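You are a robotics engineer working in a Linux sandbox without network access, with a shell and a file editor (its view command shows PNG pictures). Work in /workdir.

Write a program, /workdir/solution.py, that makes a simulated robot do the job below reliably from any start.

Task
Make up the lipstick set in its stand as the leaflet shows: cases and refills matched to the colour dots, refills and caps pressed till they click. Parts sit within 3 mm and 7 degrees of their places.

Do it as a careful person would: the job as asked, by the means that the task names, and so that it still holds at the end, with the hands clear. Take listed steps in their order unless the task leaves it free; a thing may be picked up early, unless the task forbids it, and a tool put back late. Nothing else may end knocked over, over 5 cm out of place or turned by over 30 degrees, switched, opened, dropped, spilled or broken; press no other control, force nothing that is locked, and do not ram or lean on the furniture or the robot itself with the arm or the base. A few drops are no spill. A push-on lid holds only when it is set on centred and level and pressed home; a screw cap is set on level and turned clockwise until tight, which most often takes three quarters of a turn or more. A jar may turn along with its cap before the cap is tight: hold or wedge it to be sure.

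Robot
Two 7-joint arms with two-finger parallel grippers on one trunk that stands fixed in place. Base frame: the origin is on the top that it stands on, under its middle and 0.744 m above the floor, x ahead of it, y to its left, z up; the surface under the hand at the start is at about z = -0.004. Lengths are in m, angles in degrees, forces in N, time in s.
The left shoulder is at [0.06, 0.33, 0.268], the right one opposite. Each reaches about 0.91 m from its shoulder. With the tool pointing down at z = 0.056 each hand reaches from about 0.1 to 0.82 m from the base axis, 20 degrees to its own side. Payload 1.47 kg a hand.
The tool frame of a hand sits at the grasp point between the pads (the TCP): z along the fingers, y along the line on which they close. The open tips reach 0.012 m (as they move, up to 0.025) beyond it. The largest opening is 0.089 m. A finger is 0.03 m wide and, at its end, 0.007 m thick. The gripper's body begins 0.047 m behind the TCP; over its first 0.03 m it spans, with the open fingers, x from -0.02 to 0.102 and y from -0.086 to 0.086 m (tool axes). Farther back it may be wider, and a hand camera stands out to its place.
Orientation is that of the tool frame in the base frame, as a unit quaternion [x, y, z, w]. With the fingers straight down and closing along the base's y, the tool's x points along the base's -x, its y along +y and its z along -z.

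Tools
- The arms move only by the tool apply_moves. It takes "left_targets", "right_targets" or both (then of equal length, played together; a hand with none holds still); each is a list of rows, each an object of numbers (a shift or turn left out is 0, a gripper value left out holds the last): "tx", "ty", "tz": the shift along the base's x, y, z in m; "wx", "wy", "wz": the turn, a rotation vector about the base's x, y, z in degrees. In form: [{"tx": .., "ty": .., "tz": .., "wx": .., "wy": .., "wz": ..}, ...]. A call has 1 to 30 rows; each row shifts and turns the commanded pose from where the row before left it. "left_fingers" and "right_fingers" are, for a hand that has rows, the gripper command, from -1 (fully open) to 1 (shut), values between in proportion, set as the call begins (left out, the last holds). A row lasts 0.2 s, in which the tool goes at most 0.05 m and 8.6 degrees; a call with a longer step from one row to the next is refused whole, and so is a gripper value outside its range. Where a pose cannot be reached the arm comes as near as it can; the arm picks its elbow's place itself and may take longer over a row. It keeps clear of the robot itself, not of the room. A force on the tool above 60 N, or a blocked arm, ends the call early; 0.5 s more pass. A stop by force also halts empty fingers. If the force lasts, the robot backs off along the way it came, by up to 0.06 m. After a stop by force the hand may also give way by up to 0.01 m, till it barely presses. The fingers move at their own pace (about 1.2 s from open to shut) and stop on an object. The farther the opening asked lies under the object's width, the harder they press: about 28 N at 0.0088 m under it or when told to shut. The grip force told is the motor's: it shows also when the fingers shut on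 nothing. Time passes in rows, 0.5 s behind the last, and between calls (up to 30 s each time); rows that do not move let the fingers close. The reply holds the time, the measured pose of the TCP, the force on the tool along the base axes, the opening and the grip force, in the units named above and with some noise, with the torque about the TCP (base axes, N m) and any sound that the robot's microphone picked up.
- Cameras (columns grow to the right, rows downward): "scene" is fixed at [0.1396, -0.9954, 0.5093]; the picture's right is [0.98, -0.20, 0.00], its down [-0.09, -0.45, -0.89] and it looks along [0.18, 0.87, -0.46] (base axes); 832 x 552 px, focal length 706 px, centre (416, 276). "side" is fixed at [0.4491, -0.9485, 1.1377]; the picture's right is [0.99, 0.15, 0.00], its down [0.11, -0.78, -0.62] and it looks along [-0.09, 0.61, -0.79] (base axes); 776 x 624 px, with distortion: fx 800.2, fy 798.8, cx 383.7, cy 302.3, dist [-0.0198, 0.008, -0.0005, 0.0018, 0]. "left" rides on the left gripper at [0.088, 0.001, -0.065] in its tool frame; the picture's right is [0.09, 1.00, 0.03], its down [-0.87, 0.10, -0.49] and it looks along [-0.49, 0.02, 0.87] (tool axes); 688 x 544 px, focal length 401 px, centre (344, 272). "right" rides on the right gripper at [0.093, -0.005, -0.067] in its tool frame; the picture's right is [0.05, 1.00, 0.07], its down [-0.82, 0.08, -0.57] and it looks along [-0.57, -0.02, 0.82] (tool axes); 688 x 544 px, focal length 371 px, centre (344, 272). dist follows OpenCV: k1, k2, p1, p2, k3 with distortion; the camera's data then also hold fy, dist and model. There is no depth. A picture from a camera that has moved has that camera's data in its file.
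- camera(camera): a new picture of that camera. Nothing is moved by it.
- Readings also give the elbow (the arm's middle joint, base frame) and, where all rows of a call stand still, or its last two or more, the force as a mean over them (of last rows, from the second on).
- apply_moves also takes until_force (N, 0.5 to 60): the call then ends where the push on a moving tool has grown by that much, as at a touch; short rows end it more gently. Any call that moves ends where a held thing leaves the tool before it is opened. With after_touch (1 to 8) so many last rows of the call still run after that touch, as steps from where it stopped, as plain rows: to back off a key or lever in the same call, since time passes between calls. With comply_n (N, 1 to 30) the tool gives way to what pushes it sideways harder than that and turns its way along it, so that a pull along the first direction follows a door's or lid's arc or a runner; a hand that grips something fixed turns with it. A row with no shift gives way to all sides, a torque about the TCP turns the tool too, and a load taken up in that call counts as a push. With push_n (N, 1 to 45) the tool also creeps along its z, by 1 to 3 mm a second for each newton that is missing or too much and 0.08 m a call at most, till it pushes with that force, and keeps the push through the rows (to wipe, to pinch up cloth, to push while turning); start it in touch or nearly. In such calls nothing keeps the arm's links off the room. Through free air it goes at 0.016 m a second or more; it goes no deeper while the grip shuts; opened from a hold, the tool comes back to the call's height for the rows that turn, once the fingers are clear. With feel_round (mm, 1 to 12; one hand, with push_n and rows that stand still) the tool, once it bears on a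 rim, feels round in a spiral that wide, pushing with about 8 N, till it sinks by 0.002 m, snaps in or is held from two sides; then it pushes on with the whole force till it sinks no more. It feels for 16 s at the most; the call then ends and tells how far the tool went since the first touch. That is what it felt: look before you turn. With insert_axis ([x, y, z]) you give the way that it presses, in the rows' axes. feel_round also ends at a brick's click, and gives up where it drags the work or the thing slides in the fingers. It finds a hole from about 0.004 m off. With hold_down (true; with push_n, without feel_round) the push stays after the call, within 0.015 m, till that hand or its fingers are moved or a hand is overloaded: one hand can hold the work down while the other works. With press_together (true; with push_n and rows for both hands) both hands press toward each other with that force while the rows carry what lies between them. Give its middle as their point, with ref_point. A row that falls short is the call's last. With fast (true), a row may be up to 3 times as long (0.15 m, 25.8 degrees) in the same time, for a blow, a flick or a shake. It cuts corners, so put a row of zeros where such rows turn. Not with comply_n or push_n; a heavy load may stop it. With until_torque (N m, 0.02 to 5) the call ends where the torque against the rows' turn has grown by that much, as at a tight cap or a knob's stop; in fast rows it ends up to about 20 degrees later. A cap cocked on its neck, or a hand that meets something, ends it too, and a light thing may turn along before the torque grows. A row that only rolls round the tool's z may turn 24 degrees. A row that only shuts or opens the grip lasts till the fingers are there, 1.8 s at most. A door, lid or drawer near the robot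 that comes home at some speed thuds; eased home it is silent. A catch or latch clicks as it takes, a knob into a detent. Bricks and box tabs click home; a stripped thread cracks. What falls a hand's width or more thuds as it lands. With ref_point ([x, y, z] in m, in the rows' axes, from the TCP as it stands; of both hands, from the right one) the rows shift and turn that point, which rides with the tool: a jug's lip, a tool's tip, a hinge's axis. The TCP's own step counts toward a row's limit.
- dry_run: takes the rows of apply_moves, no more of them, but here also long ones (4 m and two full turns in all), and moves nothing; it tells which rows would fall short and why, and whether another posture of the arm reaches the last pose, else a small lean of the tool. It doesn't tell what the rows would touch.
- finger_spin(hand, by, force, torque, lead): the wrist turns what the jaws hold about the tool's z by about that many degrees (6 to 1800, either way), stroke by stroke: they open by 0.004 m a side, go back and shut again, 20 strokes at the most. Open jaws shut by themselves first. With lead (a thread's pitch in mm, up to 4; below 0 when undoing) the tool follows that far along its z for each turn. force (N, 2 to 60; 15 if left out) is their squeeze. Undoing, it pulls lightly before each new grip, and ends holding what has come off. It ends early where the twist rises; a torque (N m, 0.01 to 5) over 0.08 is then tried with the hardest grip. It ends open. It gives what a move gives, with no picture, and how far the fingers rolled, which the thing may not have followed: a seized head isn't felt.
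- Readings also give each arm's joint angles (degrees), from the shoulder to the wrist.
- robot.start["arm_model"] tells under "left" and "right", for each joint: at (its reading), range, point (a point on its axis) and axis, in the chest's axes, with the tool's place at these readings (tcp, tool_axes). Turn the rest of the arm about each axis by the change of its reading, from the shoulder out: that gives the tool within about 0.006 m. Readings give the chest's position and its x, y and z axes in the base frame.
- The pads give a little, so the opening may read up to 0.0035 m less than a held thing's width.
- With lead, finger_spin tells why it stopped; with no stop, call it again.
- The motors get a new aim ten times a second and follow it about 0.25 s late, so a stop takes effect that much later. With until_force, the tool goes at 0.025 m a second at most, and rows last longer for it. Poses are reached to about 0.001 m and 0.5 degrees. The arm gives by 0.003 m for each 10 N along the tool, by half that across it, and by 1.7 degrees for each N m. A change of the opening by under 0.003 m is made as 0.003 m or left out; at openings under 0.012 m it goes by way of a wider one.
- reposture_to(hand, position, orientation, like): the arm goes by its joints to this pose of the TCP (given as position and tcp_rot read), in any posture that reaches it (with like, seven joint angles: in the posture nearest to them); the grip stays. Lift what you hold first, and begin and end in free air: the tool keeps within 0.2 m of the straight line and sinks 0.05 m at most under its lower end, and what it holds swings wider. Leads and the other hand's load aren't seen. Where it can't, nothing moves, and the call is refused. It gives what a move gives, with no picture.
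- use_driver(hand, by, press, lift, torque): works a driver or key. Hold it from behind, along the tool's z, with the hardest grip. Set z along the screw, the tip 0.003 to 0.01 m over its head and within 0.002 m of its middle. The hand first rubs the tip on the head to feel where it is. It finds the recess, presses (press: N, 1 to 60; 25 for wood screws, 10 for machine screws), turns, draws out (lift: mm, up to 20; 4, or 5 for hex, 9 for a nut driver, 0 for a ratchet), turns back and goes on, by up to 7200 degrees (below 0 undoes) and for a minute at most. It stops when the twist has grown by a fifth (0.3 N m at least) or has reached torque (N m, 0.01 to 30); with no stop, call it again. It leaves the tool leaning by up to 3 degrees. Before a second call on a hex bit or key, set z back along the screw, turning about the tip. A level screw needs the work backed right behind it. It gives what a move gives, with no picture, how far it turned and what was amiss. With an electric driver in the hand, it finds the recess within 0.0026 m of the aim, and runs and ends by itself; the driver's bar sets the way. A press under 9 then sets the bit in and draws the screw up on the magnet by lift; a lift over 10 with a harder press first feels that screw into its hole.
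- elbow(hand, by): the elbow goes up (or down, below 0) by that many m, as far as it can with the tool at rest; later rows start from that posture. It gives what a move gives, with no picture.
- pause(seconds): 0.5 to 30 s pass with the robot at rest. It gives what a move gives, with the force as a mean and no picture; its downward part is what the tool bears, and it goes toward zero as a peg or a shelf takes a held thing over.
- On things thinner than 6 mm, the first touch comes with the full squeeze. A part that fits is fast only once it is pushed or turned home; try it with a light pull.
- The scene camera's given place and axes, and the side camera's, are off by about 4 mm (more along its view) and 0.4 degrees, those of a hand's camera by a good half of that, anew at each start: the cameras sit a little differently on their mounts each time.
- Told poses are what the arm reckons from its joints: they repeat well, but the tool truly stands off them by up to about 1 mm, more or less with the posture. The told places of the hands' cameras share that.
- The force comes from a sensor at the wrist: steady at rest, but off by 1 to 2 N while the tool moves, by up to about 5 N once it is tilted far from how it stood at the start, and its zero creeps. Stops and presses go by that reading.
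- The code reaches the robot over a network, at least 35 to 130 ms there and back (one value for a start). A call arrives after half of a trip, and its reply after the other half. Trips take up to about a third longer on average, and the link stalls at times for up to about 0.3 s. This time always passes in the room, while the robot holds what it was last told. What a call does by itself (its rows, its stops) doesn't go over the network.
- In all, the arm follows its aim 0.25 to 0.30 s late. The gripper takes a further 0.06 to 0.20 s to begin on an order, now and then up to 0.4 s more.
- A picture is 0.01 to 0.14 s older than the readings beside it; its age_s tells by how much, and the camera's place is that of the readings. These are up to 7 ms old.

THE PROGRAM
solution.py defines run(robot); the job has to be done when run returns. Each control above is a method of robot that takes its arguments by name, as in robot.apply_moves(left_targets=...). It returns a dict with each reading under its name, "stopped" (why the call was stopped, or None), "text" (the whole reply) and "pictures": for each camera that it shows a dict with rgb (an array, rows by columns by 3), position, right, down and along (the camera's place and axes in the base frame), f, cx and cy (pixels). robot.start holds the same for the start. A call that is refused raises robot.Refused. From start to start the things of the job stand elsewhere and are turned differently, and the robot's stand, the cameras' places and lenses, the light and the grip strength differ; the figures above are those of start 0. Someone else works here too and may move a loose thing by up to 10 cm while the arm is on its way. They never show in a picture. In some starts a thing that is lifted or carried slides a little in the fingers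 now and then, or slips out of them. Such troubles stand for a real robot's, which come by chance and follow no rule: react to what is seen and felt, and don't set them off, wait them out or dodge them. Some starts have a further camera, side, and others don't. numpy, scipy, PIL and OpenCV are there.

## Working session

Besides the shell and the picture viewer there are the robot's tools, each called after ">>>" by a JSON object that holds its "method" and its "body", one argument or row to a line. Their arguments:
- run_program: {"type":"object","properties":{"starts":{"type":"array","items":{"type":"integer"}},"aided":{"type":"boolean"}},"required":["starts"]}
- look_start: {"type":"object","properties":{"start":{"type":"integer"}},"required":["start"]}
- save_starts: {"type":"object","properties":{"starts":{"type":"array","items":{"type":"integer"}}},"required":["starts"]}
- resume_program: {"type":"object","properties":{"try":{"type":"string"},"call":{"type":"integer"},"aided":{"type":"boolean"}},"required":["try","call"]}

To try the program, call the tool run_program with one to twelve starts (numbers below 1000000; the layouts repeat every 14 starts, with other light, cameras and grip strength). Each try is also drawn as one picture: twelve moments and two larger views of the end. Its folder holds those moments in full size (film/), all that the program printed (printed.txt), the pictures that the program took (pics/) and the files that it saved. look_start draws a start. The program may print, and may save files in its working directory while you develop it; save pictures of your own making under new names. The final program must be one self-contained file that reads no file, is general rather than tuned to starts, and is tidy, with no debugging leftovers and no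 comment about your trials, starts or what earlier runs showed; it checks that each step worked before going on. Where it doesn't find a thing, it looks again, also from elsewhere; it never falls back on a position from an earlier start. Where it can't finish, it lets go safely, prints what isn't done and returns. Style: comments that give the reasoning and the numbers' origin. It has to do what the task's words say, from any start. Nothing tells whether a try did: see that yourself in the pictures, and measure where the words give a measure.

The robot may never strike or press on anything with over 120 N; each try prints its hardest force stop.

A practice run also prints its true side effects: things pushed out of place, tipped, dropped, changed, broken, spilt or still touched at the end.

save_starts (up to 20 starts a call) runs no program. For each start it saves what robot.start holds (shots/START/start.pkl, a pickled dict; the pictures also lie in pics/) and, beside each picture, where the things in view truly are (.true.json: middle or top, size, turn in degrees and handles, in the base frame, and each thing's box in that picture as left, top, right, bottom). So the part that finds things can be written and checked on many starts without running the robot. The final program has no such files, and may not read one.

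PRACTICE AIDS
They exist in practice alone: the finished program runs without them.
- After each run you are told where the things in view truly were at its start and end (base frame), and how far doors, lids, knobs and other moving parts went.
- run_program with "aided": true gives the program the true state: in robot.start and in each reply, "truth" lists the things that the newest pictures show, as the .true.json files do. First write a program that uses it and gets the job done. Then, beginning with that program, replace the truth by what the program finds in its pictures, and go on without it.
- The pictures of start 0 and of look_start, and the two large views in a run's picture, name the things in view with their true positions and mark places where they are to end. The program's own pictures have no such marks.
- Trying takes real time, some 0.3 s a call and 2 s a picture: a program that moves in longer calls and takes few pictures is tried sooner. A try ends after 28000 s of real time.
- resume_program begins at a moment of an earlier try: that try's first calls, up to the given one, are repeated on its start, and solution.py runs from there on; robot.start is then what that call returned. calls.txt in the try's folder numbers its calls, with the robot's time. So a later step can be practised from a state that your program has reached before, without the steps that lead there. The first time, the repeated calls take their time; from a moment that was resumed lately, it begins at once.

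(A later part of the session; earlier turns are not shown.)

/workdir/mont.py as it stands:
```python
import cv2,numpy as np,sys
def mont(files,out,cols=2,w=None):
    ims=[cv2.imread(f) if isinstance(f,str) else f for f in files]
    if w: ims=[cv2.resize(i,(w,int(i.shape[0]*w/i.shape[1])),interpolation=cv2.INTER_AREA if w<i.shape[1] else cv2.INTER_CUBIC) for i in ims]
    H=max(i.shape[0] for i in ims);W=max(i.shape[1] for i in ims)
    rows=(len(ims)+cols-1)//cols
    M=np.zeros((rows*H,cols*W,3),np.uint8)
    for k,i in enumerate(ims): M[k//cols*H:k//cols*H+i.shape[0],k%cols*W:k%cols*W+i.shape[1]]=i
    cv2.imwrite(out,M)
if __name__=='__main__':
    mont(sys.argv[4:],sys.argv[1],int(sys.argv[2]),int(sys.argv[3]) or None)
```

```bash
cd /workdir && ls && python build.py dev_log.py dev_run.py && wc -l solution.py && cat build.py
```

```text
a.txt
b.txt
base0.py
base1.py
build.py
col.pkl
dev_collect.py
dev_log.py
dev_probe.py
dev_res.py
dev_run.py
dev_truth.py
draw.pkl
ed.py
gt.py
held.pkl
held_out.pkl
hull.py
kin0.py
lg.py
lib.py
mk_draw.py
mk_held.py
mont.py
o.png
ov
pads.pkl
pics
plan.py
rec.pkl
res.py
runs
sh.py
shots
show.py
sl
solution.py
src
src_bak1
src_bak2
st
start0
stats.pkl
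t1.py
t_aim.py
t_cam.py
t_cam2.py
t_col.py
t_draw.py
t_draw2.py
t_dry.py
t_feas.py
t_h2.py
t_held.py
t_home.py
t_hs.py
t_jump.py
t_l2.py
t_leaf.py
t_odd.py
t_parts.py
t_plot.py
t_rep.py
t_room.py
t_sc.py
t_sc2.py
t_sc3.py
t_stand.py
t_stand2.py
t_stats.py
t_surf.py
t_v.py
tables.pkl
tr.py
ut.py
v
v_held.py
v_surf.py
vp.py
vz.py
x_held.py
x_pair.py
x_r.py
x_ref.py
z.py
2359 solution.py
import glob,sys
s=''.join(open(f).read() for f in sorted(glob.glob('src/*.py')))
open('lib.py','w').write(s)
if len(sys.argv)>1:
    for f in sys.argv[1:]:
        if f!='final': s+='\n'+open(f).read()
    open('solution.py','w').write(s.rstrip()+'\n')
```

```bash
cd /workdir && cat src/i_job.py
```

```text
# --------------------------------------------------------------------------- the job

HARDEST_PRESS = 50.                 # N; push fits are said to need up to about 42
CATCH = .0013                       # a part rests so far over its seat till its catch gives
PATIENCE = 14                       # setbacks with one kind of part before the job is given up


class Job:
    def __init__(self, robot):
        self.room, readings = Room(), dict(robot.start)
        self.arms = [Arm(robot, hand, readings, self.room) for hand in HANDS]
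        self.arms[0].other, self.arms[1].other = self.arms[::-1]
        self.eyes = Eyes(robot, self.arms, self.room)
        self.troubles = Counter()       # setbacks by part, and misfits by cap and socket
        self.search_from = WORK_AREA
        self.part = self.socket = None  # what is being put in now, and where
        self.strikes = 0                # setbacks since it was picked up
        self.picked_with = None         # the tool's orientation then
        self.owed = None                # a step that has to come before any other

    def open_sockets(self, kind):
        """Where a part of this kind can go next."""
        if kind is BRUSH:
            return [4] * ((BRUSH, 4) not in self.room.seated)
        return [socket for socket in range(4)
                if sum(place[1] == socket for place in self.room.seated) == KINDS.index(kind)]

    def choose(self, kind):
        """The next part and its socket. There is one part of each colour, which settles close calls."""
        sockets = self.open_sockets(kind)
        if sum(part.kind is kind for part in self.room.loose) < len(sockets):
            self.room.sought = kind
        parts = self.eyes.gather(kind, len(sockets), self.search_from)
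        if not parts:
            raise Setback(f'no {kind.name} is to be seen')
        pairs = list(zip(parts, sockets))
        if kind in (CASE, REFILL):
            tints, colours = np.array([part.tint for part in parts]), self.room.colours[sockets]
            unlike = cdist(tints, colours) ** 2 + cdist(unit(tints), unit(colours)) ** 2
            pairs = [(parts[i], sockets[j]) for i, j in zip(*linear_sum_assignment(unlike))]
        return min(pairs, key=lambda pair: (self.troubles[pair[0]], length(pair[0].middle - self.room.stand.foot)))

    # ---- taking

    def reach(self, part):
        """Bring an open hand over a loose part; give the arm and its way down."""
        for grasps_of, play in itertools.product((ready_grasps, makeshift_grasps), (.016, .008)):
            if found := self.enter_with(self.arms, part, part.width + play, grasps_of(part)):
                return found
        self.eyes.confirm(part)
        if part in self.room.loose and not upright(part):
            self.roll_free(part)
        raise Setback(f'there is no room to grasp the {part.kind.name}')

    def enter_with(self, arms, part, opening, options):
        """Bring the arm that suits best to the beginning of an option; give it and its way, or None."""
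        plans = []
        for arm in arms:
            ways = Space(self.room, arm.hand, opening, without=[part.foot]).ways(arm.q, options)
            plans += [(way.cost, arm, itertools.chain([way], ways)) for way in itertools.islice(ways, 1)]
        # After a setback chance has a say, so that the same thing isn't tried over and over.
        for _, arm, ways in sorted(plans, key=lambda plan: plan[0] + self.troubles[part] * RANDOM.random()):
            arm.set_opening(opening)
            with suppress(Setback):
                return arm, arm.enter(ways)
        return None

    def roll_free(self, part):
        """Roll a part away from what it has come to lie against."""
        if found := self.enter_with(self.arms, part, 0, strokes(self.room, part)):
            arm, way = found
            _, (start, R), (end, _) = way.poses
            with arm.reaching():
                if arm.approach(start, R):
                    arm.touch_down(start[2] - .016)
                    arm.shift(end - start, step=.002, push_n=3)

    def take(self, part):
        """Pick a loose part up, after a last look from just over it, and give the arm that has it."""
        planned = replace(part)
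        arm, way = self.reach(part)
        if part not in self.eyes.scan(self.eyes.picture(arm)):
            self.eyes.confirm(part)
            if part not in self.room.loose:
                raise Setback(f'the {part.kind.name} is gone from its place')
            arm.enter([way])
        if not part.is_near(planned):
            raise Setback(f'the {part.kind.name} is not where it was seen before')
        spin = swing_onto(planned.axis, part.axis)
        (over, R), (p, _) = [(part.middle + spin @ (at - planned.middle), spin @ facing) for at, facing in way.poses]
        arm.move(over, R)
        with arm.reaching(unit(over - p)):
            if not arm.approach(p, R):
                if length(arm.p - p) > .003:
                    raise Setback(f'the fingers met something on the way to the {part.kind.name}')
                arm.shift(.001 * Z)     # that was the table
            arm.grip(part)
            self.room.loose.remove(part)
            self.picked_with, self.strikes = arm.R, 0
        return arm

    def put_down(self, arm):
        """Set the part down in the open, from where any grasp can be had."""
        room, opening = self.room, arm.load.width + .012
        R = pose_for(arm.load, WORK_AREA, Z, Y)[1] if by_head(arm.load) else self.picked_with
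        way = arm.enter(Space(room, arm.hand, opening).ways(arm.q, resting_places(room, arm.load, arm.p, R)))
        with arm.reaching():
            arm.approach(*way.poses[-1])
            room.loose.append(at_rest(arm.carried, room.level))
            arm.release(opening)

    def hand_over(self, giver):
        """Pass a part to the other hand, which takes it by the head. Tells whether there was room for that."""
        taker, opening = giver.other, giver.load.width + .02

        def receiving(q=None):
            p, R = (giver.p, giver.R) if q is None else tool_pose(giver.hand, q)
            hand = giver.spheres(q)[:-len(giver.load.spheres())]
            return Space(self.room, taker.hand, opening, hand).ways(taker.q, receptions(giver.load.moved(p, R), R))

        fingers = placed(hand_spheres(opening), *receptions(giver.load, np.eye(3))[0][1][-1])
        if gaps_to(fingers[fingers[:, 3] < .008], hand_spheres(giver.opening)).min() < .003:
            return False
        taker.set_opening(opening)
        space = Space(self.room, giver.hand, giver.opening, load=giver.load)
        ways = space.ways(giver.q, offerings(self.room, giver.load, giver.hand), each=1)
        pairs = ((way, reply) for way in itertools.islice(ways, self.strikes, 300, 3)
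                 for reply in itertools.islice(receiving(way.postures[0]), 1))
        giver.enter(way for way, _ in sorted(itertools.islice(pairs, 16), key=lambda pair: pair[0].cost + pair[1].cost))
        (back, R), (p, _) = taker.enter(receiving(), other_stays=True).poses
        planned = giver.carried
        giver.load = fit_held([self.eyes.picture(arm) for arm in self.arms], giver.load, giver.p, giver.R)
        if not giver.carried.is_near(planned):
            raise Setback(f'the {planned.kind.name} has shifted in the fingers')
        shift = giver.carried.middle - planned.middle
        part, p = planned.moved(shift, np.eye(3)), p + shift
        taker.move(back + shift, R)
        with taker.reaching(part.axis):
            if not taker.approach(p, R):
                raise Setback('the hands touched as one was to pass a part to the other')
            taker.grip(part)
            giver.release(opening)
        return True

    # ---- putting in

    def insert(self, arm, socket):
        """Lower the held part into its place and let go.

        The caps look alike, but not every case has a catch for every cap. One that finds
        none sinks right down to the case's shoulder; it is kept, to be tried on the next.
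        """
        room, kind, opening = self.room, arm.load.kind, arm.load.width + .010
        space = Space(room, arm.hand, opening, without=[room.stand.over_socket(socket)])
        options = insertions(room.stand, arm.load, socket)
        way = arm.enter(space.ways(arm.q, with_detour(options, room.stand.cap_to_top) if kind is CAP else options))
        (over, planned), home = way.poses[0], self.eyes.take_aim(arm, socket).home(kind, socket)
        arm.other.give_way(arm.spheres(way.postures, guard=0), gap=.005)
        p, R = pose_for(arm.load, home.foot, Z, planned[:, 1])
        if length((p - over)[:2]) > .012 or length(rotation_between(planned, R)) > 6 * DEG:
            raise Setback(f'the {kind.name} has shifted against the stand')
        over, arm.clicked = np.r_[p[:2], over[2]], False
        if kind is CAP:
            p = self.feel_height(arm, over, p, R)
        arm.move(over, R)
        with arm.reaching():
            if not self.sink(arm, p, R):
                raise Setback(f'the {kind.name} does not go into its place')
            # Each time that a case is tried again, it takes less to give it a chance.
            caught = arm.clicked or arm.p[2] - p[2] > CATCH * (.8 - .3 * self.troubles[self.part, socket])
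            if kind is CAP and not caught and self.draw_off(arm, socket):
                self.troubles[self.part, socket] += 1
                return
            arm.release(opening)
            room.seated.append((kind, socket))
            if kind in (REFILL, CAP) and not arm.clicked:
                # The robot counts an arm as blocked once it has given by 36 mm, as an outstretched one would.
                too_soft = kind is CAP and give(arm.hand, arm.q)[2] * HARDEST_PRESS > .036
                self.owed = partial(self.press_home, arm.other if too_soft else arm, kind, socket)

    def feel_height(self, arm, over, p, R):
        """Correct the height of a cap's seat, which no camera tells finely enough, by touching the stand with it."""
        top = p + self.room.stand.cap_to_top
        arm.move(np.r_[top[:2], over[2]], R)
        with arm.reaching():
            if arm.approach(top + .008 * Z, R):
                arm.touch_down(top[2] - .011)
            error = arm.p[2] - top[2]
        if abs(error) > .006:
            raise Setback('the cap does not touch the stand where it should')
        return p + error * Z

    def sink(self, arm, p, R):
        """Go down till the part bears, and tell whether it is in.

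        If it bears on the rim, it is lifted and tried at the next point of a spiral, some
        1.3 mm from its neighbours: sliding it on the rim would tilt it and drag the stand.
        """
        kind = arm.load.kind
        clear = ((kind.mouth - kind.seat) * self.room.scale + .005) * Z
        for k in (0, *range(2, 20)):
            if not arm.approach(p + .0008 * np.sqrt(k) * heading(2.4 * k) + clear, R):
                return False
            if self.lower(arm, p[2], .006 if kind in (REFILL, CAP) else .0035):
                return arm.p[2] > p[2] - .0035      # beside its case, a refill would go 6 mm too deep
            arm.shift((p + clear - arm.p) * Z, step=.005)
        return False

    @staticmethod
    def lower(arm, height, leeway):
        """Tell whether the tool gets down to about this height. A first stop may be a chamfer that guides the part."""
        for _ in range(2):
            arm.touch_down(height - .009)
            if arm.p[2] < height + leeway:
                return True
        return False

    def draw_off(self, arm, socket):
        """Pull lightly at the held part and tell whether it comes off its case; if not, both are set back.

        A case is so light that mere friction lifts it. So the part is swayed on its way up,
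        and a picture must show the case at home before it can have left its 15 mm deep socket,
        and again when the part is clear of it.
        """
        (p, R), share = (arm.p, arm.R), np.linspace(0, 1, 29)

        def leaves_case(rise):
            path = (np.outer(np.minimum(1.4 * share, 1), rise * Z)
                    + sway * np.sin(7 * np.pi * share)[:, None] * heading(np.pi * (share + 2 * RANDOM.random())))
            arm.play([arm.rows(step)[0] for step in np.diff(path, axis=0)])
            return self.eyes.case_at_home(arm, socket)

        for sway in (.0018, .001, .0026, .0018):
            arm.move(p + .004 * Z, R, step=.003, until_force=TOUCH)
            if leaves_case(.0095) and leaves_case(.007):
                return True
            arm.move(np.r_[p[:2], arm.p[2]], R)
            if not self.lower(arm, p[2], .004):
                self.sink(arm, p, R)
        return False

    def press(self, arm, most_slide):
        """Push down ever harder till it clicks or the part slides in the fingers.

        A pushing arm bends outward, which would drag the stand; each step allows for that.
        """
        (p, R), yielding = (arm.p, arm.R), give(arm.hand, arm.q)
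        sent = np.zeros(6)
        with suppress(Stopped):     # then the robot takes the push back by itself
            for _ in range(25):
                step = -yielding * np.clip(HARDEST_PRESS + 1 - arm.force[2], 1, 4)
                step += .5 * np.r_[(p - arm.p) * [1, 1, 0], rotation_between(arm.R, R)]
                sent += step
                arm.shift(step[:3], step[3:], step=.002)
                if arm.clicked or arm.force[2] > HARDEST_PRESS or p[2] - arm.p[2] > most_slide:
                    break
            back = np.r_[(arm.p[2] - p[2]) * Z, 0, 0, 0] - sent
            arm.shift(back[:3], back[3:], step=.005)

    def hover(self, first, part, socket, opening, hold=None):
        """Bring this hand, or else the other, over a part in its place.

        Gives the arm, the part as its camera places it, and the tool's orientation.
        """
        options = insertions(self.room.stand, held_by_head(part, hold), socket)
        for arm in (first, first.other):
            if found := self.enter_with([arm], part, opening, options):
                return arm, self.eyes.locate_stand(self.eyes.picture(arm)).home(part.kind, socket), found[1].poses[0][1]
        raise Setback(f'no hand gets to the {part.kind.name} in the stand')

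    def press_home(self, arm, kind, socket):
        """Press a part that has settled in its place till it clicks.

        A cap is pressed on its top with the shut fingertips. A refill is gripped by its
        barrel, to spare the lipstick; if the pads slide, they are set on its collar.
        """
        part = self.room.stand.home(kind, socket)
        opening, holds = (0, [part.height]) if kind is CAP else (part.width + .010, [None, part.firm + .002])
        arm, part, R = self.hover(arm, part, socket, opening, holds[0])
        arm.clicked = False
        with arm.reaching():
            for hold in holds:
                p, _ = pose_for(held_by_head(part, hold), part.foot + CATCH * Z, Z, R[:, 1])
                if kind is CAP:
                    if arm.approach(p + .006 * Z, R):
                        arm.touch_down(p[2] - .007)
                    there = abs(arm.p[2] - p[2]) < .004
                elif there := arm.approach(p, R):
                    arm.set_opening(0)
                    there = abs(arm.opening - part.width) < .003
                if there:
                    self.press(arm, .004)
                arm.set_opening(opening)
                if arm.clicked or not there:
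                    break
        self.owed = None
        if not arm.clicked:
            self.room.seated.remove((kind, socket))
            self.troubles[self.part, socket] += 1
            self.owed = partial(self.retrieve, arm, kind, socket)
            raise Setback(f'the {kind.name} did not click' if there else f'the {kind.name} is not felt in its place')

    def retrieve(self, arm, kind, socket):
        """Feel for a part that may be in its place without being home, and take it out to begin anew."""
        part = self.room.stand.home(kind, socket)
        opening = part.width + .012
        arm, part, R = self.hover(arm, part, socket, opening)
        self.owed, self.search_from = None, part.foot
        with arm.reaching():
            if not arm.approach(pose_for(held_by_head(part), part.foot + CATCH * Z, Z, R[:, 1])[0], R):
                raise Setback(f'something lies by the place of the {kind.name}')
            arm.grip(part)
            if kind in (REFILL, CAP) and not self.draw_off(arm, socket):
                print(f'The {kind.name} holds against a light pull, though no click was heard.')
                arm.release(opening)
                self.room.seated.append((kind, socket))

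    # ---- the whole

    def deliver(self, arm, socket):
        """Bring a held part one stage nearer to its place."""
        if self.strikes >= 3:
            self.put_down(arm)
            self.eyes.scan(self.eyes.look_at(self.room.stand.over_socket(socket), .28, (25, 40)))
        elif by_head(arm.load):
            self.insert(arm, socket)
        elif not self.hand_over(arm):
            self.put_down(arm)

    def step(self, kind):
        arm = next((arm for arm in self.arms if arm.load), None)
        if self.owed:
            self.owed()
        elif not arm:
            self.part, self.socket = self.choose(kind)
            self.search_from = self.part.middle
            self.take(self.part)
        else:
            if kind is CAP:
                self.socket = min(self.open_sockets(CAP), key=lambda socket: self.troubles[self.part, socket])
            self.deliver(arm, self.socket)

    def note_slip(self, arm, lost):
        """A part that slips right over its place may have dropped in; else it is looked for below."""
        self.search_from = lost.middle * [1, 1, 0]
        if self.room.stand and length((lost.foot - self.room.stand.over_socket(self.socket))[:2]) < .012:
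            self.owed = partial(self.retrieve, arm, lost.kind, self.socket)

    def persist(self, step, is_done, kind=None):
        """Repeat a step till something is done. Each try begins from what is known by then."""
        setbacks, self.room.sought = 0, None
        while not is_done():
            try:
                if not self.room.stand:
                    for picture in self.eyes.find_blocks(WORK_AREA):
                        Surfaces(picture, self.room).update()
                step()
            except Setback as setback:
                print(f'Setback: {setback}.')
                setbacks, self.strikes = setbacks + 1, self.strikes + 1
                self.troubles[self.part] += 1
                self.room.sought = kind
                if self.part:
                    self.part.sure = False
                if isinstance(setback, Slipped):
                    self.note_slip(setback.arm, setback.part)
                if setbacks > PATIENCE:
                    raise

    def take_stock(self):
        """Find every part before any is moved: the hands have to keep clear of them all."""
        unsought = list(KINDS)

        def seek():
            self.eyes.gather(unsought[0], 1 if unsought[0] is BRUSH else 4, WORK_AREA)
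            unsought.pop(0)

        self.eyes.find_room()
        self.persist(seek, lambda: not unsought)

    def work(self):
        for kind in KINDS:
            self.persist(partial(self.step, kind), lambda: not self.open_sockets(kind) and not self.owed, kind)

    def leave(self):
        """Set down whatever is still held, and take the hands well clear of everything."""
        for arm in self.arms * 2:       # the second round is for what failed in the first
            try:
                if arm.load:
                    self.put_down(arm)
                if self.room.stand:
                    places = [self.room.stand.foot] + [part.middle for part in self.room.parts()]
                    arm.give_way(with_radii(np.array(places), np.array([.1])))
            except Setback as setback:
                print(f'Setback: {setback}.')

    def report(self):
        places = [(kind, socket) for kind in KINDS for socket in ([4] if kind is BRUSH else range(4))]
        undone = [f'{kind.name} in place {socket + 1}' for kind, socket in places
                  if (kind, socket) not in self.room.seated or self.owed and self.owed.args[1:] == (kind, socket)]
        print(f'Not done: {", ".join(undone)}.' if undone else 'The set is complete.')


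def run(robot):
    job = Job(robot)
    try:
        job.take_stock()
        job.work()
    except Exception as error:      # whatever it is, the hands must still let go
        print(f'The job is given up: {error}.')
    job.leave()
    job.report()
```

>>> {"method": "run_program", "body": {
  "starts": [105,107,108,109,110,111,112,113],
  "aided": true
}}

```text
start 105: the program ran to its end; ended at 1058 s after 658 calls; force stops 0; side effects: none; picture: runs/046_start105/film.png
truly, at the start (base frame, m): lipstick case middle [0.164, 0.028, 0.017], turned -121.0 degrees; lipstick case middle [0.292, 0.152, 0.017], turned -141.0 degrees; lipstick case middle [0.104, 0.168, 0.017], turned -174.0 degrees; lipstick case middle [0.124, -0.112, 0.017], turned -36.0 degrees; lip brush middle [0.296, -0.494, 0.047], turned -170.0 degrees; lipstick refill middle [0.126, -0.26, 0.003], turned -144.0 degrees; clear lipstick cap middle [0.338, -0.02, 0.007], turned -122.0 degrees; lipstick refill middle [0.175, -0.279, 0.003], turned 66.0 degrees; clear lipstick cap middle [0.339, 0.076, 0.007], turned -173.0 degrees; lipstick refill middle [0.471, -0.398, 0.003], turned 163.0 degrees; clear lipstick cap middle [0.061, 0.102, 0.007], turned -106.0 degrees; lipstick refill middle [0.377, -0.33, 0.003], turned 144.0 degrees; clear lipstick cap middle [0.259, 0.095, 0.007], turned 119.0 degrees; lipstick leaflet middle [0.518, -0.107, 0.121], turned -106.0 degrees; refill holder middle [0.304, -0.411, 0.004], turned -95.0 degrees; lipstick stand middle [0.285, -0.167, 0.009], turned -76.0 degrees
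truly, at the end (base frame, m): lipstick case middle [0.271, -0.085, 0.026], turned 104.0 degrees; lipstick case middle [0.282, -0.127, 0.026], turned -27.0 degrees; lipstick case middle [0.293, -0.168, 0.026], turned 123.0 degrees; lipstick case middle [0.304, -0.21, 0.026], turned -125.0 degrees; lip brush middle [0.314, -0.251, 0.052], turned -51.0 degrees; lipstick refill middle [0.271, -0.085, 0.05], turned 83.0 degrees; clear lipstick cap middle [0.271, -0.085, 0.057], turned -136.0 degrees; lipstick refill middle [0.282, -0.127, 0.05], turned -106.0 degrees; clear lipstick cap middle [0.282, -0.127, 0.057], turned 167.0 degrees; lipstick refill middle [0.293, -0.168, 0.05], turned -59.0 degrees; clear lipstick cap middle [0.293, -0.168, 0.057], turned 29.0 degrees; lipstick refill middle [0.304, -0.21, 0.05], turned 89.0 degrees; clear lipstick cap middle [0.304, -0.21, 0.057], turned 175.0 degrees; lipstick leaflet middle [0.518, -0.107, 0.121], turned -106.0 degrees; lipstick stand middle [0.285, -0.168, 0.009], turned -76.0 degrees; refill holder middle [0.304, -0.411, 0.004], turned -95.0 degrees
650 The set is complete.
650 end cpu 92 calls 650

start 107: the program ran to its end; ended at 499 s after 206 calls; force stops 0; side effects: none; picture: runs/046_start107/film.png
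truly, at the start (base frame, m): lipstick case middle [0.017, 0.516, 0.021], turned 158.0 degrees; lipstick case middle [0.122, 0.611, 0.021], turned -30.0 degrees; lipstick case middle [0.056, 0.254, 0.021], turned 55.0 degrees; lipstick case middle [0.142, 0.485, 0.021], turned -140.0 degrees; lip brush middle [0.132, -0.225, 0.052], turned -130.0 degrees; lipstick refill middle [0.35, 0.012, 0.006], turned 121.0 degrees; clear lipstick cap middle [0.267, -0.026, 0.011], turned 117.0 degrees; lipstick refill middle [0.372, -0.099, 0.006], turned -90.0 degrees; clear lipstick cap middle [0.07, 0.535, 0.011], turned 145.0 degrees; lipstick refill middle [0.307, -0.092, 0.006], turned 57.0 degrees; clear lipstick cap middle [0.23, 0.427, 0.011], turned -109.0 degrees; lipstick refill middle [0.183, -0.02, 0.006], turned 96.0 degrees; clear lipstick cap middle [0.182, 0.435, 0.011], turned 49.0 degrees
truly, at the end (base frame, m): lipstick case middle [0.094, 0.184, 0.03], turned -31.0 degrees; lipstick case middle [0.592, 0.393, 0.011], turned -91.0 degrees; lipstick case middle [0.163, 0.127, 0.03], turned -149.0 degrees; lipstick case middle [0.197, 0.098, 0.03], turned -1.0 degrees; lip brush middle [0.132, -0.225, 0.052], turned -130.0 degrees; lipstick refill middle [0.35, 0.012, 0.006], turned 121.0 degrees; clear lipstick cap middle [0.267, -0.026, 0.011], turned 117.0 degrees; lipstick refill middle [0.372, -0.099, 0.006], turned -90.0 degrees; clear lipstick cap middle [0.07, 0.535, 0.011], turned 145.0 degrees; lipstick refill middle [0.307, -0.092, 0.006], turned 57.0 degrees; clear lipstick cap middle [0.23, 0.427, 0.011], turned -109.0 degrees; lipstick refill middle [0.183, -0.02, 0.006], turned 96.0 degrees; clear lipstick cap middle [0.182, 0.435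, 0.011], turned 49.0 degrees; lipstick leaflet middle [0.47, 0.273, 0.127], turned -79.0 degrees; lipstick stand middle [0.156, 0.122, 0.013], turned -40.0 degrees; refill holder middle [0.109, -0.141, 0.008], turned -75.0 degrees
51 Setback: no free pose for the left arm.
70 Setback: no free pose for the left arm.
70 Setback: no free pose for the left arm.
70 Setback: no free pose for the left arm.
168 Setback: there is no room to grasp the case.
181 Setback: the case slipped out of the left hand.
203 Setback: the case slipped out of the left hand.
203 The job is given up: the case slipped out of the left hand.
203 Not done: case in place 2, refill in place 1, refill in place 2, refill in place 3, refill in place 4, cap in place 1, cap in place 2, cap in place 3, cap in place 4, brush in place 5.
203 end cpu 180 calls 203

start 108: the program ran to its end; ended at 1335 s after 799 calls; force stops 0; side effects: none; picture: runs/046_start108/film.png
truly, at the start (base frame, m): lipstick case middle [0.143, 0.009, 0.014], turned -179.0 degrees; lipstick case middle [0.222, 0.009, 0.014], turned 38.0 degrees; lipstick case middle [0.337, 0.243, 0.014], turned 125.0 degrees; lipstick case middle [0.189, -0.035, 0.014], turned -5.0 degrees; lip brush middle [0.234, -0.536, 0.046], turned 33.0 degrees; lipstick refill middle [0.115, -0.187, 0.0], turned -41.0 degrees; clear lipstick cap middle [0.092, 0.195, 0.005], turned 3.0 degrees; lipstick refill middle [0.116, -0.258, 0.0], turned 96.0 degrees; clear lipstick cap middle [0.267, 0.193, 0.005], turned 99.0 degrees; lipstick refill middle [0.43, -0.018, 0.0], turned -114.0 degrees; clear lipstick cap middle [0.33, 0.032, 0.005], turned 107.0 degrees; lipstick refill middle [0.185, -0.32, 0.0], turned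 140.0 degrees; clear lipstick cap middle [0.21, 0.068, 0.005], turned 28.0 degrees; lipstick leaflet middle [0.588, -0.204, 0.121], turned -101.0 degrees; lipstick stand middle [0.31, -0.193, 0.007], turned -110.0 degrees; refill holder middle [0.268, -0.457, 0.002], turned -113.0 degrees
truly, at the end (base frame, m): lipstick case middle [0.347, -0.115, 0.024], turned -48.0 degrees; lipstick case middle [0.332, -0.156, 0.024], turned 168.0 degrees; lipstick case middle [0.318, -0.198, 0.024], turned -74.0 degrees; lipstick case middle [0.302, -0.24, 0.024], turned 126.0 degrees; lip brush middle [0.288, -0.282, 0.051], turned -64.0 degrees; lipstick refill middle [0.347, -0.115, 0.049], turned -109.0 degrees; clear lipstick cap middle [0.347, -0.115, 0.057], turned 27.0 degrees; lipstick refill middle [0.332, -0.156, 0.049], turned -140.0 degrees; clear lipstick cap middle [0.332, -0.156, 0.057], turned 70.0 degrees; lipstick refill middle [0.318, -0.198, 0.049], turned 54.0 degrees; clear lipstick cap middle [0.318, -0.198, 0.057], turned 56.0 degrees; lipstick refill middle [0.302, -0.24, 0.049], turned -110.0 degrees; clear lipstick cap middle [0.302, -0.24, 0.057], turned -20.0 degrees; lipstick leaflet middle [0.588, -0.204, 0.121], turned -101.0 degrees; lipstick stand middle [0.31, -0.193, 0.007], turned -109.0 degrees; refill holder middle [0.268, -0.457, 0.002], turned -113.0 degrees
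265 Setback: the refill has shifted against the stand.
279 Setback: the refill is not where it was seen before.
790 The set is complete.
790 end cpu 142 calls 790

start 109: the program ran to its end; ended at 1433 s after 936 calls; force stops 0; side effects: none; picture: runs/046_start109/film.png
truly, at the start (base frame, m): lipstick case middle [0.39, 0.202, 0.017], turned -164.0 degrees; lipstick case middle [0.455, 0.497, 0.017], turned -166.0 degrees; lipstick case middle [0.298, 0.31, 0.017], turned -149.0 degrees; lipstick case middle [0.349, 0.366, 0.017], turned 150.0 degrees; lip brush middle [0.129, -0.224, 0.048], turned 122.0 degrees; lipstick refill middle [0.215, -0.104, 0.003], turned -150.0 degrees; clear lipstick cap middle [0.521, 0.317, 0.008], turned 67.0 degrees; lipstick refill middle [0.377, -0.3, 0.003], turned -157.0 degrees; clear lipstick cap middle [0.309, 0.488, 0.008], turned 27.0 degrees; lipstick refill middle [0.275, -0.151, 0.003], turned -101.0 degrees; clear lipstick cap middle [0.069, 0.44, 0.008], turned 127.0 degrees; lipstick refill middle [0.243, -0.243, 0.003], turned 38.0 degrees; clear lipstick cap middle [0.343, 0.294, 0.008], turned -145.0 degrees; lipstick leaflet middle [0.593, 0.02, 0.124], turned -95.0 degrees; lipstick stand middle [0.249, 0.052, 0.009], turned -127.0 degrees
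truly, at the end (base frame, m): lipstick case middle [0.307, 0.116, 0.027], turned 55.0 degrees; lipstick case middle [0.28, 0.081, 0.027], turned 125.0 degrees; lipstick case middle [0.254, 0.045, 0.027], turned 21.0 degrees; lipstick case middle [0.228, 0.011, 0.027], turned -53.0 degrees; lip brush middle [0.201, -0.023, 0.053], turned 129.0 degrees; lipstick refill middle [0.307, 0.116, 0.051], turned 54.0 degrees; clear lipstick cap middle [0.307, 0.116, 0.059], turned 21.0 degrees; lipstick refill middle [0.28, 0.081, 0.051], turned -109.0 degrees; clear lipstick cap middle [0.28, 0.081, 0.059], turned -39.0 degrees; lipstick refill middle [0.254, 0.045, 0.051], turned -142.0 degrees; clear lipstick cap middle [0.254, 0.045, 0.059], turned 157.0 degrees; lipstick refill middle [0.228, 0.011, 0.051], turned 172.0 degrees; clear lipstick cap middle [0.228, 0.011, 0.059], turned -21.0 degrees; lipstick stand middle [0.249, 0.052, 0.009], turned -127.0 degrees; refill holder middle [0.105, -0.142, 0.005], turned -73.0 degrees; lipstick leaflet middle [0.593, 0.02, 0.124], turned -95.0 degrees
510 Setback: the cap does not go into its place.
892 Setback: the brush is not where it was seen before.
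924 The set is complete.
924 end cpu 133 calls 924

start 110: the program ran to its end; ended at 1193 s after 743 calls; force stops 0; side effects: none; picture: runs/046_start110/film.png
truly, at the start (base frame, m): lipstick case middle [0.083, 0.136, 0.013], turned 26.0 degrees; lipstick case middle [0.143, 0.203, 0.013], turned 105.0 degrees; lipstick case middle [0.415, 0.202, 0.013], turned -117.0 degrees; lipstick case middle [0.31, 0.149, 0.013], turned 5.0 degrees; lip brush middle [0.32, -0.387, 0.045], turned 38.0 degrees; lipstick refill middle [0.1, -0.18, -0.001], turned 119.0 degrees; clear lipstick cap middle [0.339, -0.235, 0.003], turned -94.0 degrees; lipstick refill middle [0.18, -0.192, -0.001], turned -52.0 degrees; clear lipstick cap middle [0.263, 0.317, 0.003], turned 25.0 degrees; lipstick refill middle [0.164, -0.249, -0.001], turned 174.0 degrees; clear lipstick cap middle [0.212, 0.151, 0.003], turned 26.0 degrees; lipstick refill middle [0.428, -0.266, -0.001], turned 175.0 degrees; clear lipstick cap middle [0.26, 0.205, 0.003], turned 170.0 degrees; lipstick leaflet middle [0.602, -0.058, 0.119], turned -88.0 degrees; refill holder middle [0.287, -0.306, 0.0], turned -68.0 degrees; lipstick stand middle [0.333, -0.047, 0.005], turned -112.0 degrees
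truly, at the end (base frame, m): lipstick case middle [0.377, 0.033, 0.023], turned 153.0 degrees; lipstick case middle [0.36, -0.008, 0.023], turned -112.0 degrees; lipstick case middle [0.343, -0.049, 0.023], turned 151.0 degrees; lipstick case middle [0.326, -0.091, 0.023], turned -158.0 degrees; lip brush middle [0.309, -0.133, 0.049], turned 76.0 degrees; lipstick refill middle [0.377, 0.033, 0.048], turned 80.0 degrees; clear lipstick cap middle [0.377, 0.033, 0.055], turned 1.0 degrees; lipstick refill middle [0.36, -0.008, 0.048], turned 25.0 degrees; clear lipstick cap middle [0.36, -0.008, 0.055], turned 24.0 degrees; lipstick refill middle [0.343, -0.049, 0.048], turned -145.0 degrees; clear lipstick cap middle [0.343, -0.049, 0.055], turned 83.0 degrees; lipstick refill middle [0.326, -0.091, 0.048], turned 80.0 degrees; clear lipstick cap middle [0.326, -0.091, 0.055], turned -157.0 degrees; lipstick leaflet middle [0.602, -0.058, 0.119], turned -88.0 degrees; lipstick stand middle [0.336, -0.045, 0.005], turned -112.0 degrees; refill holder middle [0.287, -0.306, 0.0], turned -68.0 degrees
56 Setback: the case slipped out of the right hand.
573 Setback: the cap did not click.
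737 The set is complete.
737 end cpu 124 calls 737

start 111: the program ran to its end; ended at 1255 s after 767 calls; force stops 0; side effects: none; picture: runs/046_start111/film.png
truly, at the start (base frame, m): lipstick case middle [0.105, 0.004, 0.017], turned 90.0 degrees; lipstick case middle [0.227, -0.215, 0.017], turned -128.0 degrees; lipstick case middle [0.472, 0.217, 0.017], turned -126.0 degrees; lipstick case middle [0.065, 0.048, 0.017], turned -153.0 degrees; lip brush middle [0.363, -0.415, 0.048], turned 145.0 degrees; lipstick refill middle [0.468, -0.323, 0.002], turned -123.0 degrees; clear lipstick cap middle [0.213, 0.127, 0.007], turned 125.0 degrees; lipstick refill middle [0.297, -0.301, 0.002], turned 174.0 degrees; clear lipstick cap middle [0.408, 0.247, 0.007], turned -136.0 degrees; lipstick refill middle [0.154, -0.481, 0.002], turned 116.0 degrees; clear lipstick cap middle [0.419, 0.152, 0.007], turned 75.0 degrees; lipstick refill middle [0.192, -0.284, 0.002], turned 133.0 degrees; clear lipstick cap middle [0.277, 0.303, 0.007], turned 63.0 degrees; lipstick leaflet middle [0.544, -0.061, 0.119], turned -90.0 degrees; lipstick stand middle [0.306, -0.114, 0.009], turned -89.0 degrees; refill holder middle [0.376, -0.33, 0.004], turned -99.0 degrees
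truly, at the end (base frame, m): lipstick case middle [0.312, -0.026, 0.026], turned -31.0 degrees; lipstick case middle [0.313, -0.07, 0.026], turned 38.0 degrees; lipstick case middle [0.314, -0.114, 0.026], turned -64.0 degrees; lipstick case middle [0.315, -0.159, 0.026], turned -12.0 degrees; lip brush middle [0.315, -0.203, 0.053], turned 177.0 degrees; lipstick refill middle [0.312, -0.026, 0.051], turned -87.0 degrees; clear lipstick cap middle [0.312, -0.026, 0.059], turned 107.0 degrees; lipstick refill middle [0.313, -0.07, 0.051], turned 88.0 degrees; clear lipstick cap middle [0.313, -0.07, 0.059], turned -159.0 degrees; lipstick refill middle [0.314, -0.114, 0.051], turned -60.0 degrees; clear lipstick cap middle [0.314, -0.114, 0.059], turned 107.0 degrees; lipstick refill middle [0.315, -0.159, 0.051], turned 91.0 degrees; clear lipstick cap middle [0.315, -0.159, 0.059], turned -13.0 degrees; lipstick leaflet middle [0.544, -0.061, 0.119], turned -90.0 degrees; lipstick stand middle [0.306, -0.113, 0.009], turned -89.0 degrees; refill holder middle [0.376, -0.33, 0.004], turned -99.0 degrees
104 Setback: the case slipped out of the right hand.
199 Setback: the case slipped out of the left hand.
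233 Setback: the case slipped out of the right hand.
750 The set is complete.
750 end cpu 169 calls 750

start 112: the program ran to its end; ended at 1056 s after 658 calls; force stops 0; side effects: none; picture: runs/046_start112/film.png
truly, at the start (base frame, m): lipstick case middle [0.288, 0.032, 0.016], turned -119.0 degrees; lipstick case middle [0.145, 0.043, 0.016], turned 52.0 degrees; lipstick case middle [0.101, -0.001, 0.016], turned -144.0 degrees; lipstick case middle [0.057, 0.204, 0.016], turned -54.0 degrees; lip brush middle [0.258, -0.538, 0.046], turned 173.0 degrees; lipstick refill middle [0.355, -0.253, 0.003], turned 49.0 degrees; clear lipstick cap middle [0.242, -0.306, 0.007], turned -134.0 degrees; lipstick refill middle [0.301, -0.387, 0.003], turned 124.0 degrees; clear lipstick cap middle [0.332, 0.03, 0.007], turned 108.0 degrees; lipstick refill middle [0.128, -0.068, 0.003], turned 11.0 degrees; clear lipstick cap middle [0.196, 0.044, 0.007], turned -28.0 degrees; lipstick refill middle [0.41, -0.485, 0.003], turned 110.0 degrees; clear lipstick cap middle [0.235, 0.221, 0.007], turned 83.0 degrees; lipstick leaflet middle [0.615, -0.143, 0.12], turned -88.0 degrees; lipstick stand middle [0.276, -0.145, 0.008], turned -118.0 degrees; refill holder middle [0.221, -0.464, 0.004], turned -64.0 degrees
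truly, at the end (base frame, m): lipstick case middle [0.327, -0.074, 0.025], turned -11.0 degrees; lipstick case middle [0.308, -0.111, 0.025], turned -169.0 degrees; lipstick case middle [0.288, -0.149, 0.025], turned 69.0 degrees; lipstick case middle [0.268, -0.186, 0.025], turned 173.0 degrees; lip brush middle [0.249, -0.225, 0.051], turned -122.0 degrees; lipstick refill middle [0.327, -0.074, 0.049], turned -129.0 degrees; clear lipstick cap middle [0.327, -0.074, 0.056], turned 1.0 degrees; lipstick refill middle [0.308, -0.111, 0.049], turned 84.0 degrees; clear lipstick cap middle [0.308, -0.111, 0.056], turned 62.0 degrees; lipstick refill middle [0.288, -0.149, 0.049], turned -117.0 degrees; clear lipstick cap middle [0.288, -0.149, 0.056], turned 124.0 degrees; lipstick refill middle [0.268, -0.186, 0.049], turned -105.0 degrees; clear lipstick cap middle [0.268, -0.186, 0.056], turned 158.0 degrees; lipstick leaflet middle [0.615, -0.143, 0.12], turned -88.0 degrees; lipstick stand middle [0.282, -0.144, 0.008], turned -117.0 degrees; refill holder middle [0.221, -0.464, 0.004], turned -64.0 degrees
650 The set is complete.
650 end cpu 115 calls 650

start 113: the program ran to its end; ended at 1081 s after 719 calls; force stops 0; side effects: none; picture: runs/046_start113/film.png
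truly, at the start (base frame, m): lipstick case middle [0.362, 0.32, 0.011], turned 85.0 degrees; lipstick case middle [0.481, 0.532, 0.011], turned -65.0 degrees; lipstick case middle [0.35, 0.518, 0.011], turned 48.0 degrees; lipstick case middle [0.581, 0.405, 0.011], turned 74.0 degrees; lip brush middle [0.149, -0.156, 0.04], turned -34.0 degrees; lipstick refill middle [0.296, 0.007, -0.002], turned 101.0 degrees; clear lipstick cap middle [0.35, 0.011, 0.002], turned -32.0 degrees; lipstick refill middle [0.127, -0.218, -0.002], turned -140.0 degrees; clear lipstick cap middle [0.434, 0.388, 0.002], turned 145.0 degrees; lipstick refill middle [0.177, 0.118, -0.002], turned 88.0 degrees; clear lipstick cap middle [0.503, 0.361, 0.002], turned -90.0 degrees; lipstick refill middle [0.314, -0.191, -0.002], turned 68.0 degrees; clear lipstick cap middle [0.307, 0.433, 0.002], turned 25.0 degrees; lipstick leaflet middle [0.65, 0.112, 0.119], turned -107.0 degrees; lipstick stand middle [0.299, 0.166, 0.003], turned -114.0 degrees; refill holder middle [0.183, -0.082, -0.001], turned -115.0 degrees
truly, at the end (base frame, m): lipstick case middle [0.339, 0.236, 0.02], turned -15.0 degrees; lipstick case middle [0.322, 0.199, 0.02], turned -163.0 degrees; lipstick case middle [0.305, 0.161, 0.02], turned 7.0 degrees; lipstick case middle [0.288, 0.124, 0.02], turned -35.0 degrees; lip brush middle [0.271, 0.085, 0.045], turned 32.0 degrees; lipstick refill middle [0.339, 0.236, 0.043], turned -115.0 degrees; clear lipstick cap middle [0.339, 0.236, 0.05], turned 16.0 degrees; lipstick refill middle [0.322, 0.199, 0.043], turned -157.0 degrees; clear lipstick cap middle [0.322, 0.199, 0.05], turned 150.0 degrees; lipstick refill middle [0.305, 0.161, 0.043], turned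 -97.0 degrees; clear lipstick cap middle [0.305, 0.161, 0.05], turned 145.0 degrees; lipstick refill middle [0.288, 0.124, 0.043], turned 63.0 degrees; clear lipstick cap middle [0.288, 0.124, 0.05], turned 130.0 degrees; lipstick stand middle [0.299, 0.166, 0.003], turned -114.0 degrees; refill holder middle [0.183, -0.082, -0.001], turned -115.0 degrees; lipstick leaflet middle [0.65, 0.112, 0.119], turned -107.0 degrees
382 Setback: the cap does not go into its place.
559 Setback: the cap did not click.
709 The set is complete.
709 end cpu 95 calls 709
```

```bash
cd /workdir && ./ov 046_start107 170; cat sl; cat ov; cat vp.py
```

```text
[1-17] find_blocks [ 0.1552 0.1216 -0.0011] -39.9 1.038 [[1.1, 0.17], [0.53, 0.52], [0.44, -0.2], [0.31, -0.44]] 6s
[18-43] gather case [[0.122, 0.61, 0.7, 0.68], [0.142, 0.483, 0.44, -0.26], [0.017, 0.515, 0.91, 0.32], [0.055, 0.254, 0.49, -0.0]] 32s
[44-51] take case [0.0567 0.2561 0.0198] EXC 3s
51 Setback: no free pose for the left arm.
[52-55] gather case [[0.122, 0.61, 0.7, 0.68], [0.142, 0.483, 0.44, -0.26], [0.018, 0.52, 1.06, 0.22], [0.056, 0.255, 0.55, -0.2]] 4s
[56-70] take case [0.0568 0.2568 0.0198] left 7s
70 Setback: no free pose for the left arm.
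70 Setback: no free pose for the left arm.
70 Setback: no free pose for the left arm.
[71-78] put_down left None 0s
[83-91] take case [0.3011 0.1468 0.0198] right 4s
[98-100] sink True dz -0.1 aside [-0. 0.2] 0s
[103-114] take case [0.1431 0.4842 0.0198] left 4s
[126-128] sink True dz -0.1 aside [ 0.5 -0.7] 0s
[131-145] take case [0.0183 0.5158 0.0198] left 8s
[155-157] sink True dz 0.1 aside [ 0.3 -0. ] 0s
[160-168] take case [0.1236 0.6111 0.0198] EXC 68s
168 Setback: there is no room to grasp the case.
[169-172] gather case [[0.123, 0.612, 0.73, 0.75]] 5s
181 l F [-0.3, 0.5, 0.0] w 0.0 ['stopped in row 6 (left hand): the held thing left the tool; the commanded pose is now the measured one']
[173-181] take case [0.1225 0.6116 0.0198] EXC 3s
181 Setback: the case slipped out of the left hand.
[182-190] gather case [[0.122, 0.611, 0.78, 0.84]] 9s
[191-199] take case [0.1218 0.6115 0.0198] left 3s
203 rp left [ 55. -42. -49. 130. 105. -15. 62.] [ 0. 0. 0. -0. -1. -1. 0.] stopped (left hand): the held thing left the tool; the commanded pose is now the measured one
203 repos l 498.8 [0 0 0] F [-0.3, 0.3, -0.6] w 0.0 ['heard: thud', 'stopped (left hand): the held thing left the tool; the commanded pose is now the measured one']
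[200-203] insert left EXC 1s
203 Setback: the case slipped out of the left hand.
#!/bin/bash
# sl run from to
awk -v a=$2 -v b=$3 '$1+0>0{n=$1+0} n>=a&&n<=b' runs/$1/log.txt | sed -E 's/(apply|repos) (.) [0-9.]* /\1 \2 /; s/apply //; s/\[0 0 0\] //; s/  +/ /g' | grep -v -E "dry_run|^STATE" | cut -c1-${4:-170}
#!/bin/bash
# overview of a run
grep -E "^\[|heard|Setback|rou=|left the tool" runs/$1/log.txt | grep -v -E "\] (insert|press_home) .* None|hand_over .* True" | sed -E 's/apply (.) [0-9.]* \[[^]]*\]/\1/; s/-> \[[^]]*\] //; s/the (left|right) tool went since the first touch//; s/ +/ /g' | cut -c1-${2:-110}
# view pictures of a run with the known loose parts (green) and the truth (red)
from lg import *
from mont import mont
log=load(sys.argv[1]); ims=[]
for n in map(int,sys.argv[3:]):
    e=[e for e in log if e['n']==n and e['name']=='camera'][0]
    pic=L.Picture(shot(e)); im=shot(e)['rgb'][...,::-1].copy()
    try:
        job=job_at(log,e); pic,a=pic_at(job,e)
        for p in job.room.loose:
            a,b=pic.project(np.array([p.foot,p.at(p.height)])).clip(-9999,9999).astype(int); cv2.line(im,tuple(a.tolist()),tuple(b.tolist()),(0,255,0),1)
    except IndexError: pass
    for t in e['r'].get('truth') or []:
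        cv2.circle(im,tuple(pic.project(np.array(t['centre'])).clip(-9999,9999).astype(int).tolist()),2,(0,0,255),-1)
    cv2.putText(im,f"{n} {e['kw']['camera']}",(8,24),0,.7,(0,255,255),2); ims.append(im)
c=int(sys.argv[2]); mont(ims,'o.png',c,min(688,1400//c))
```

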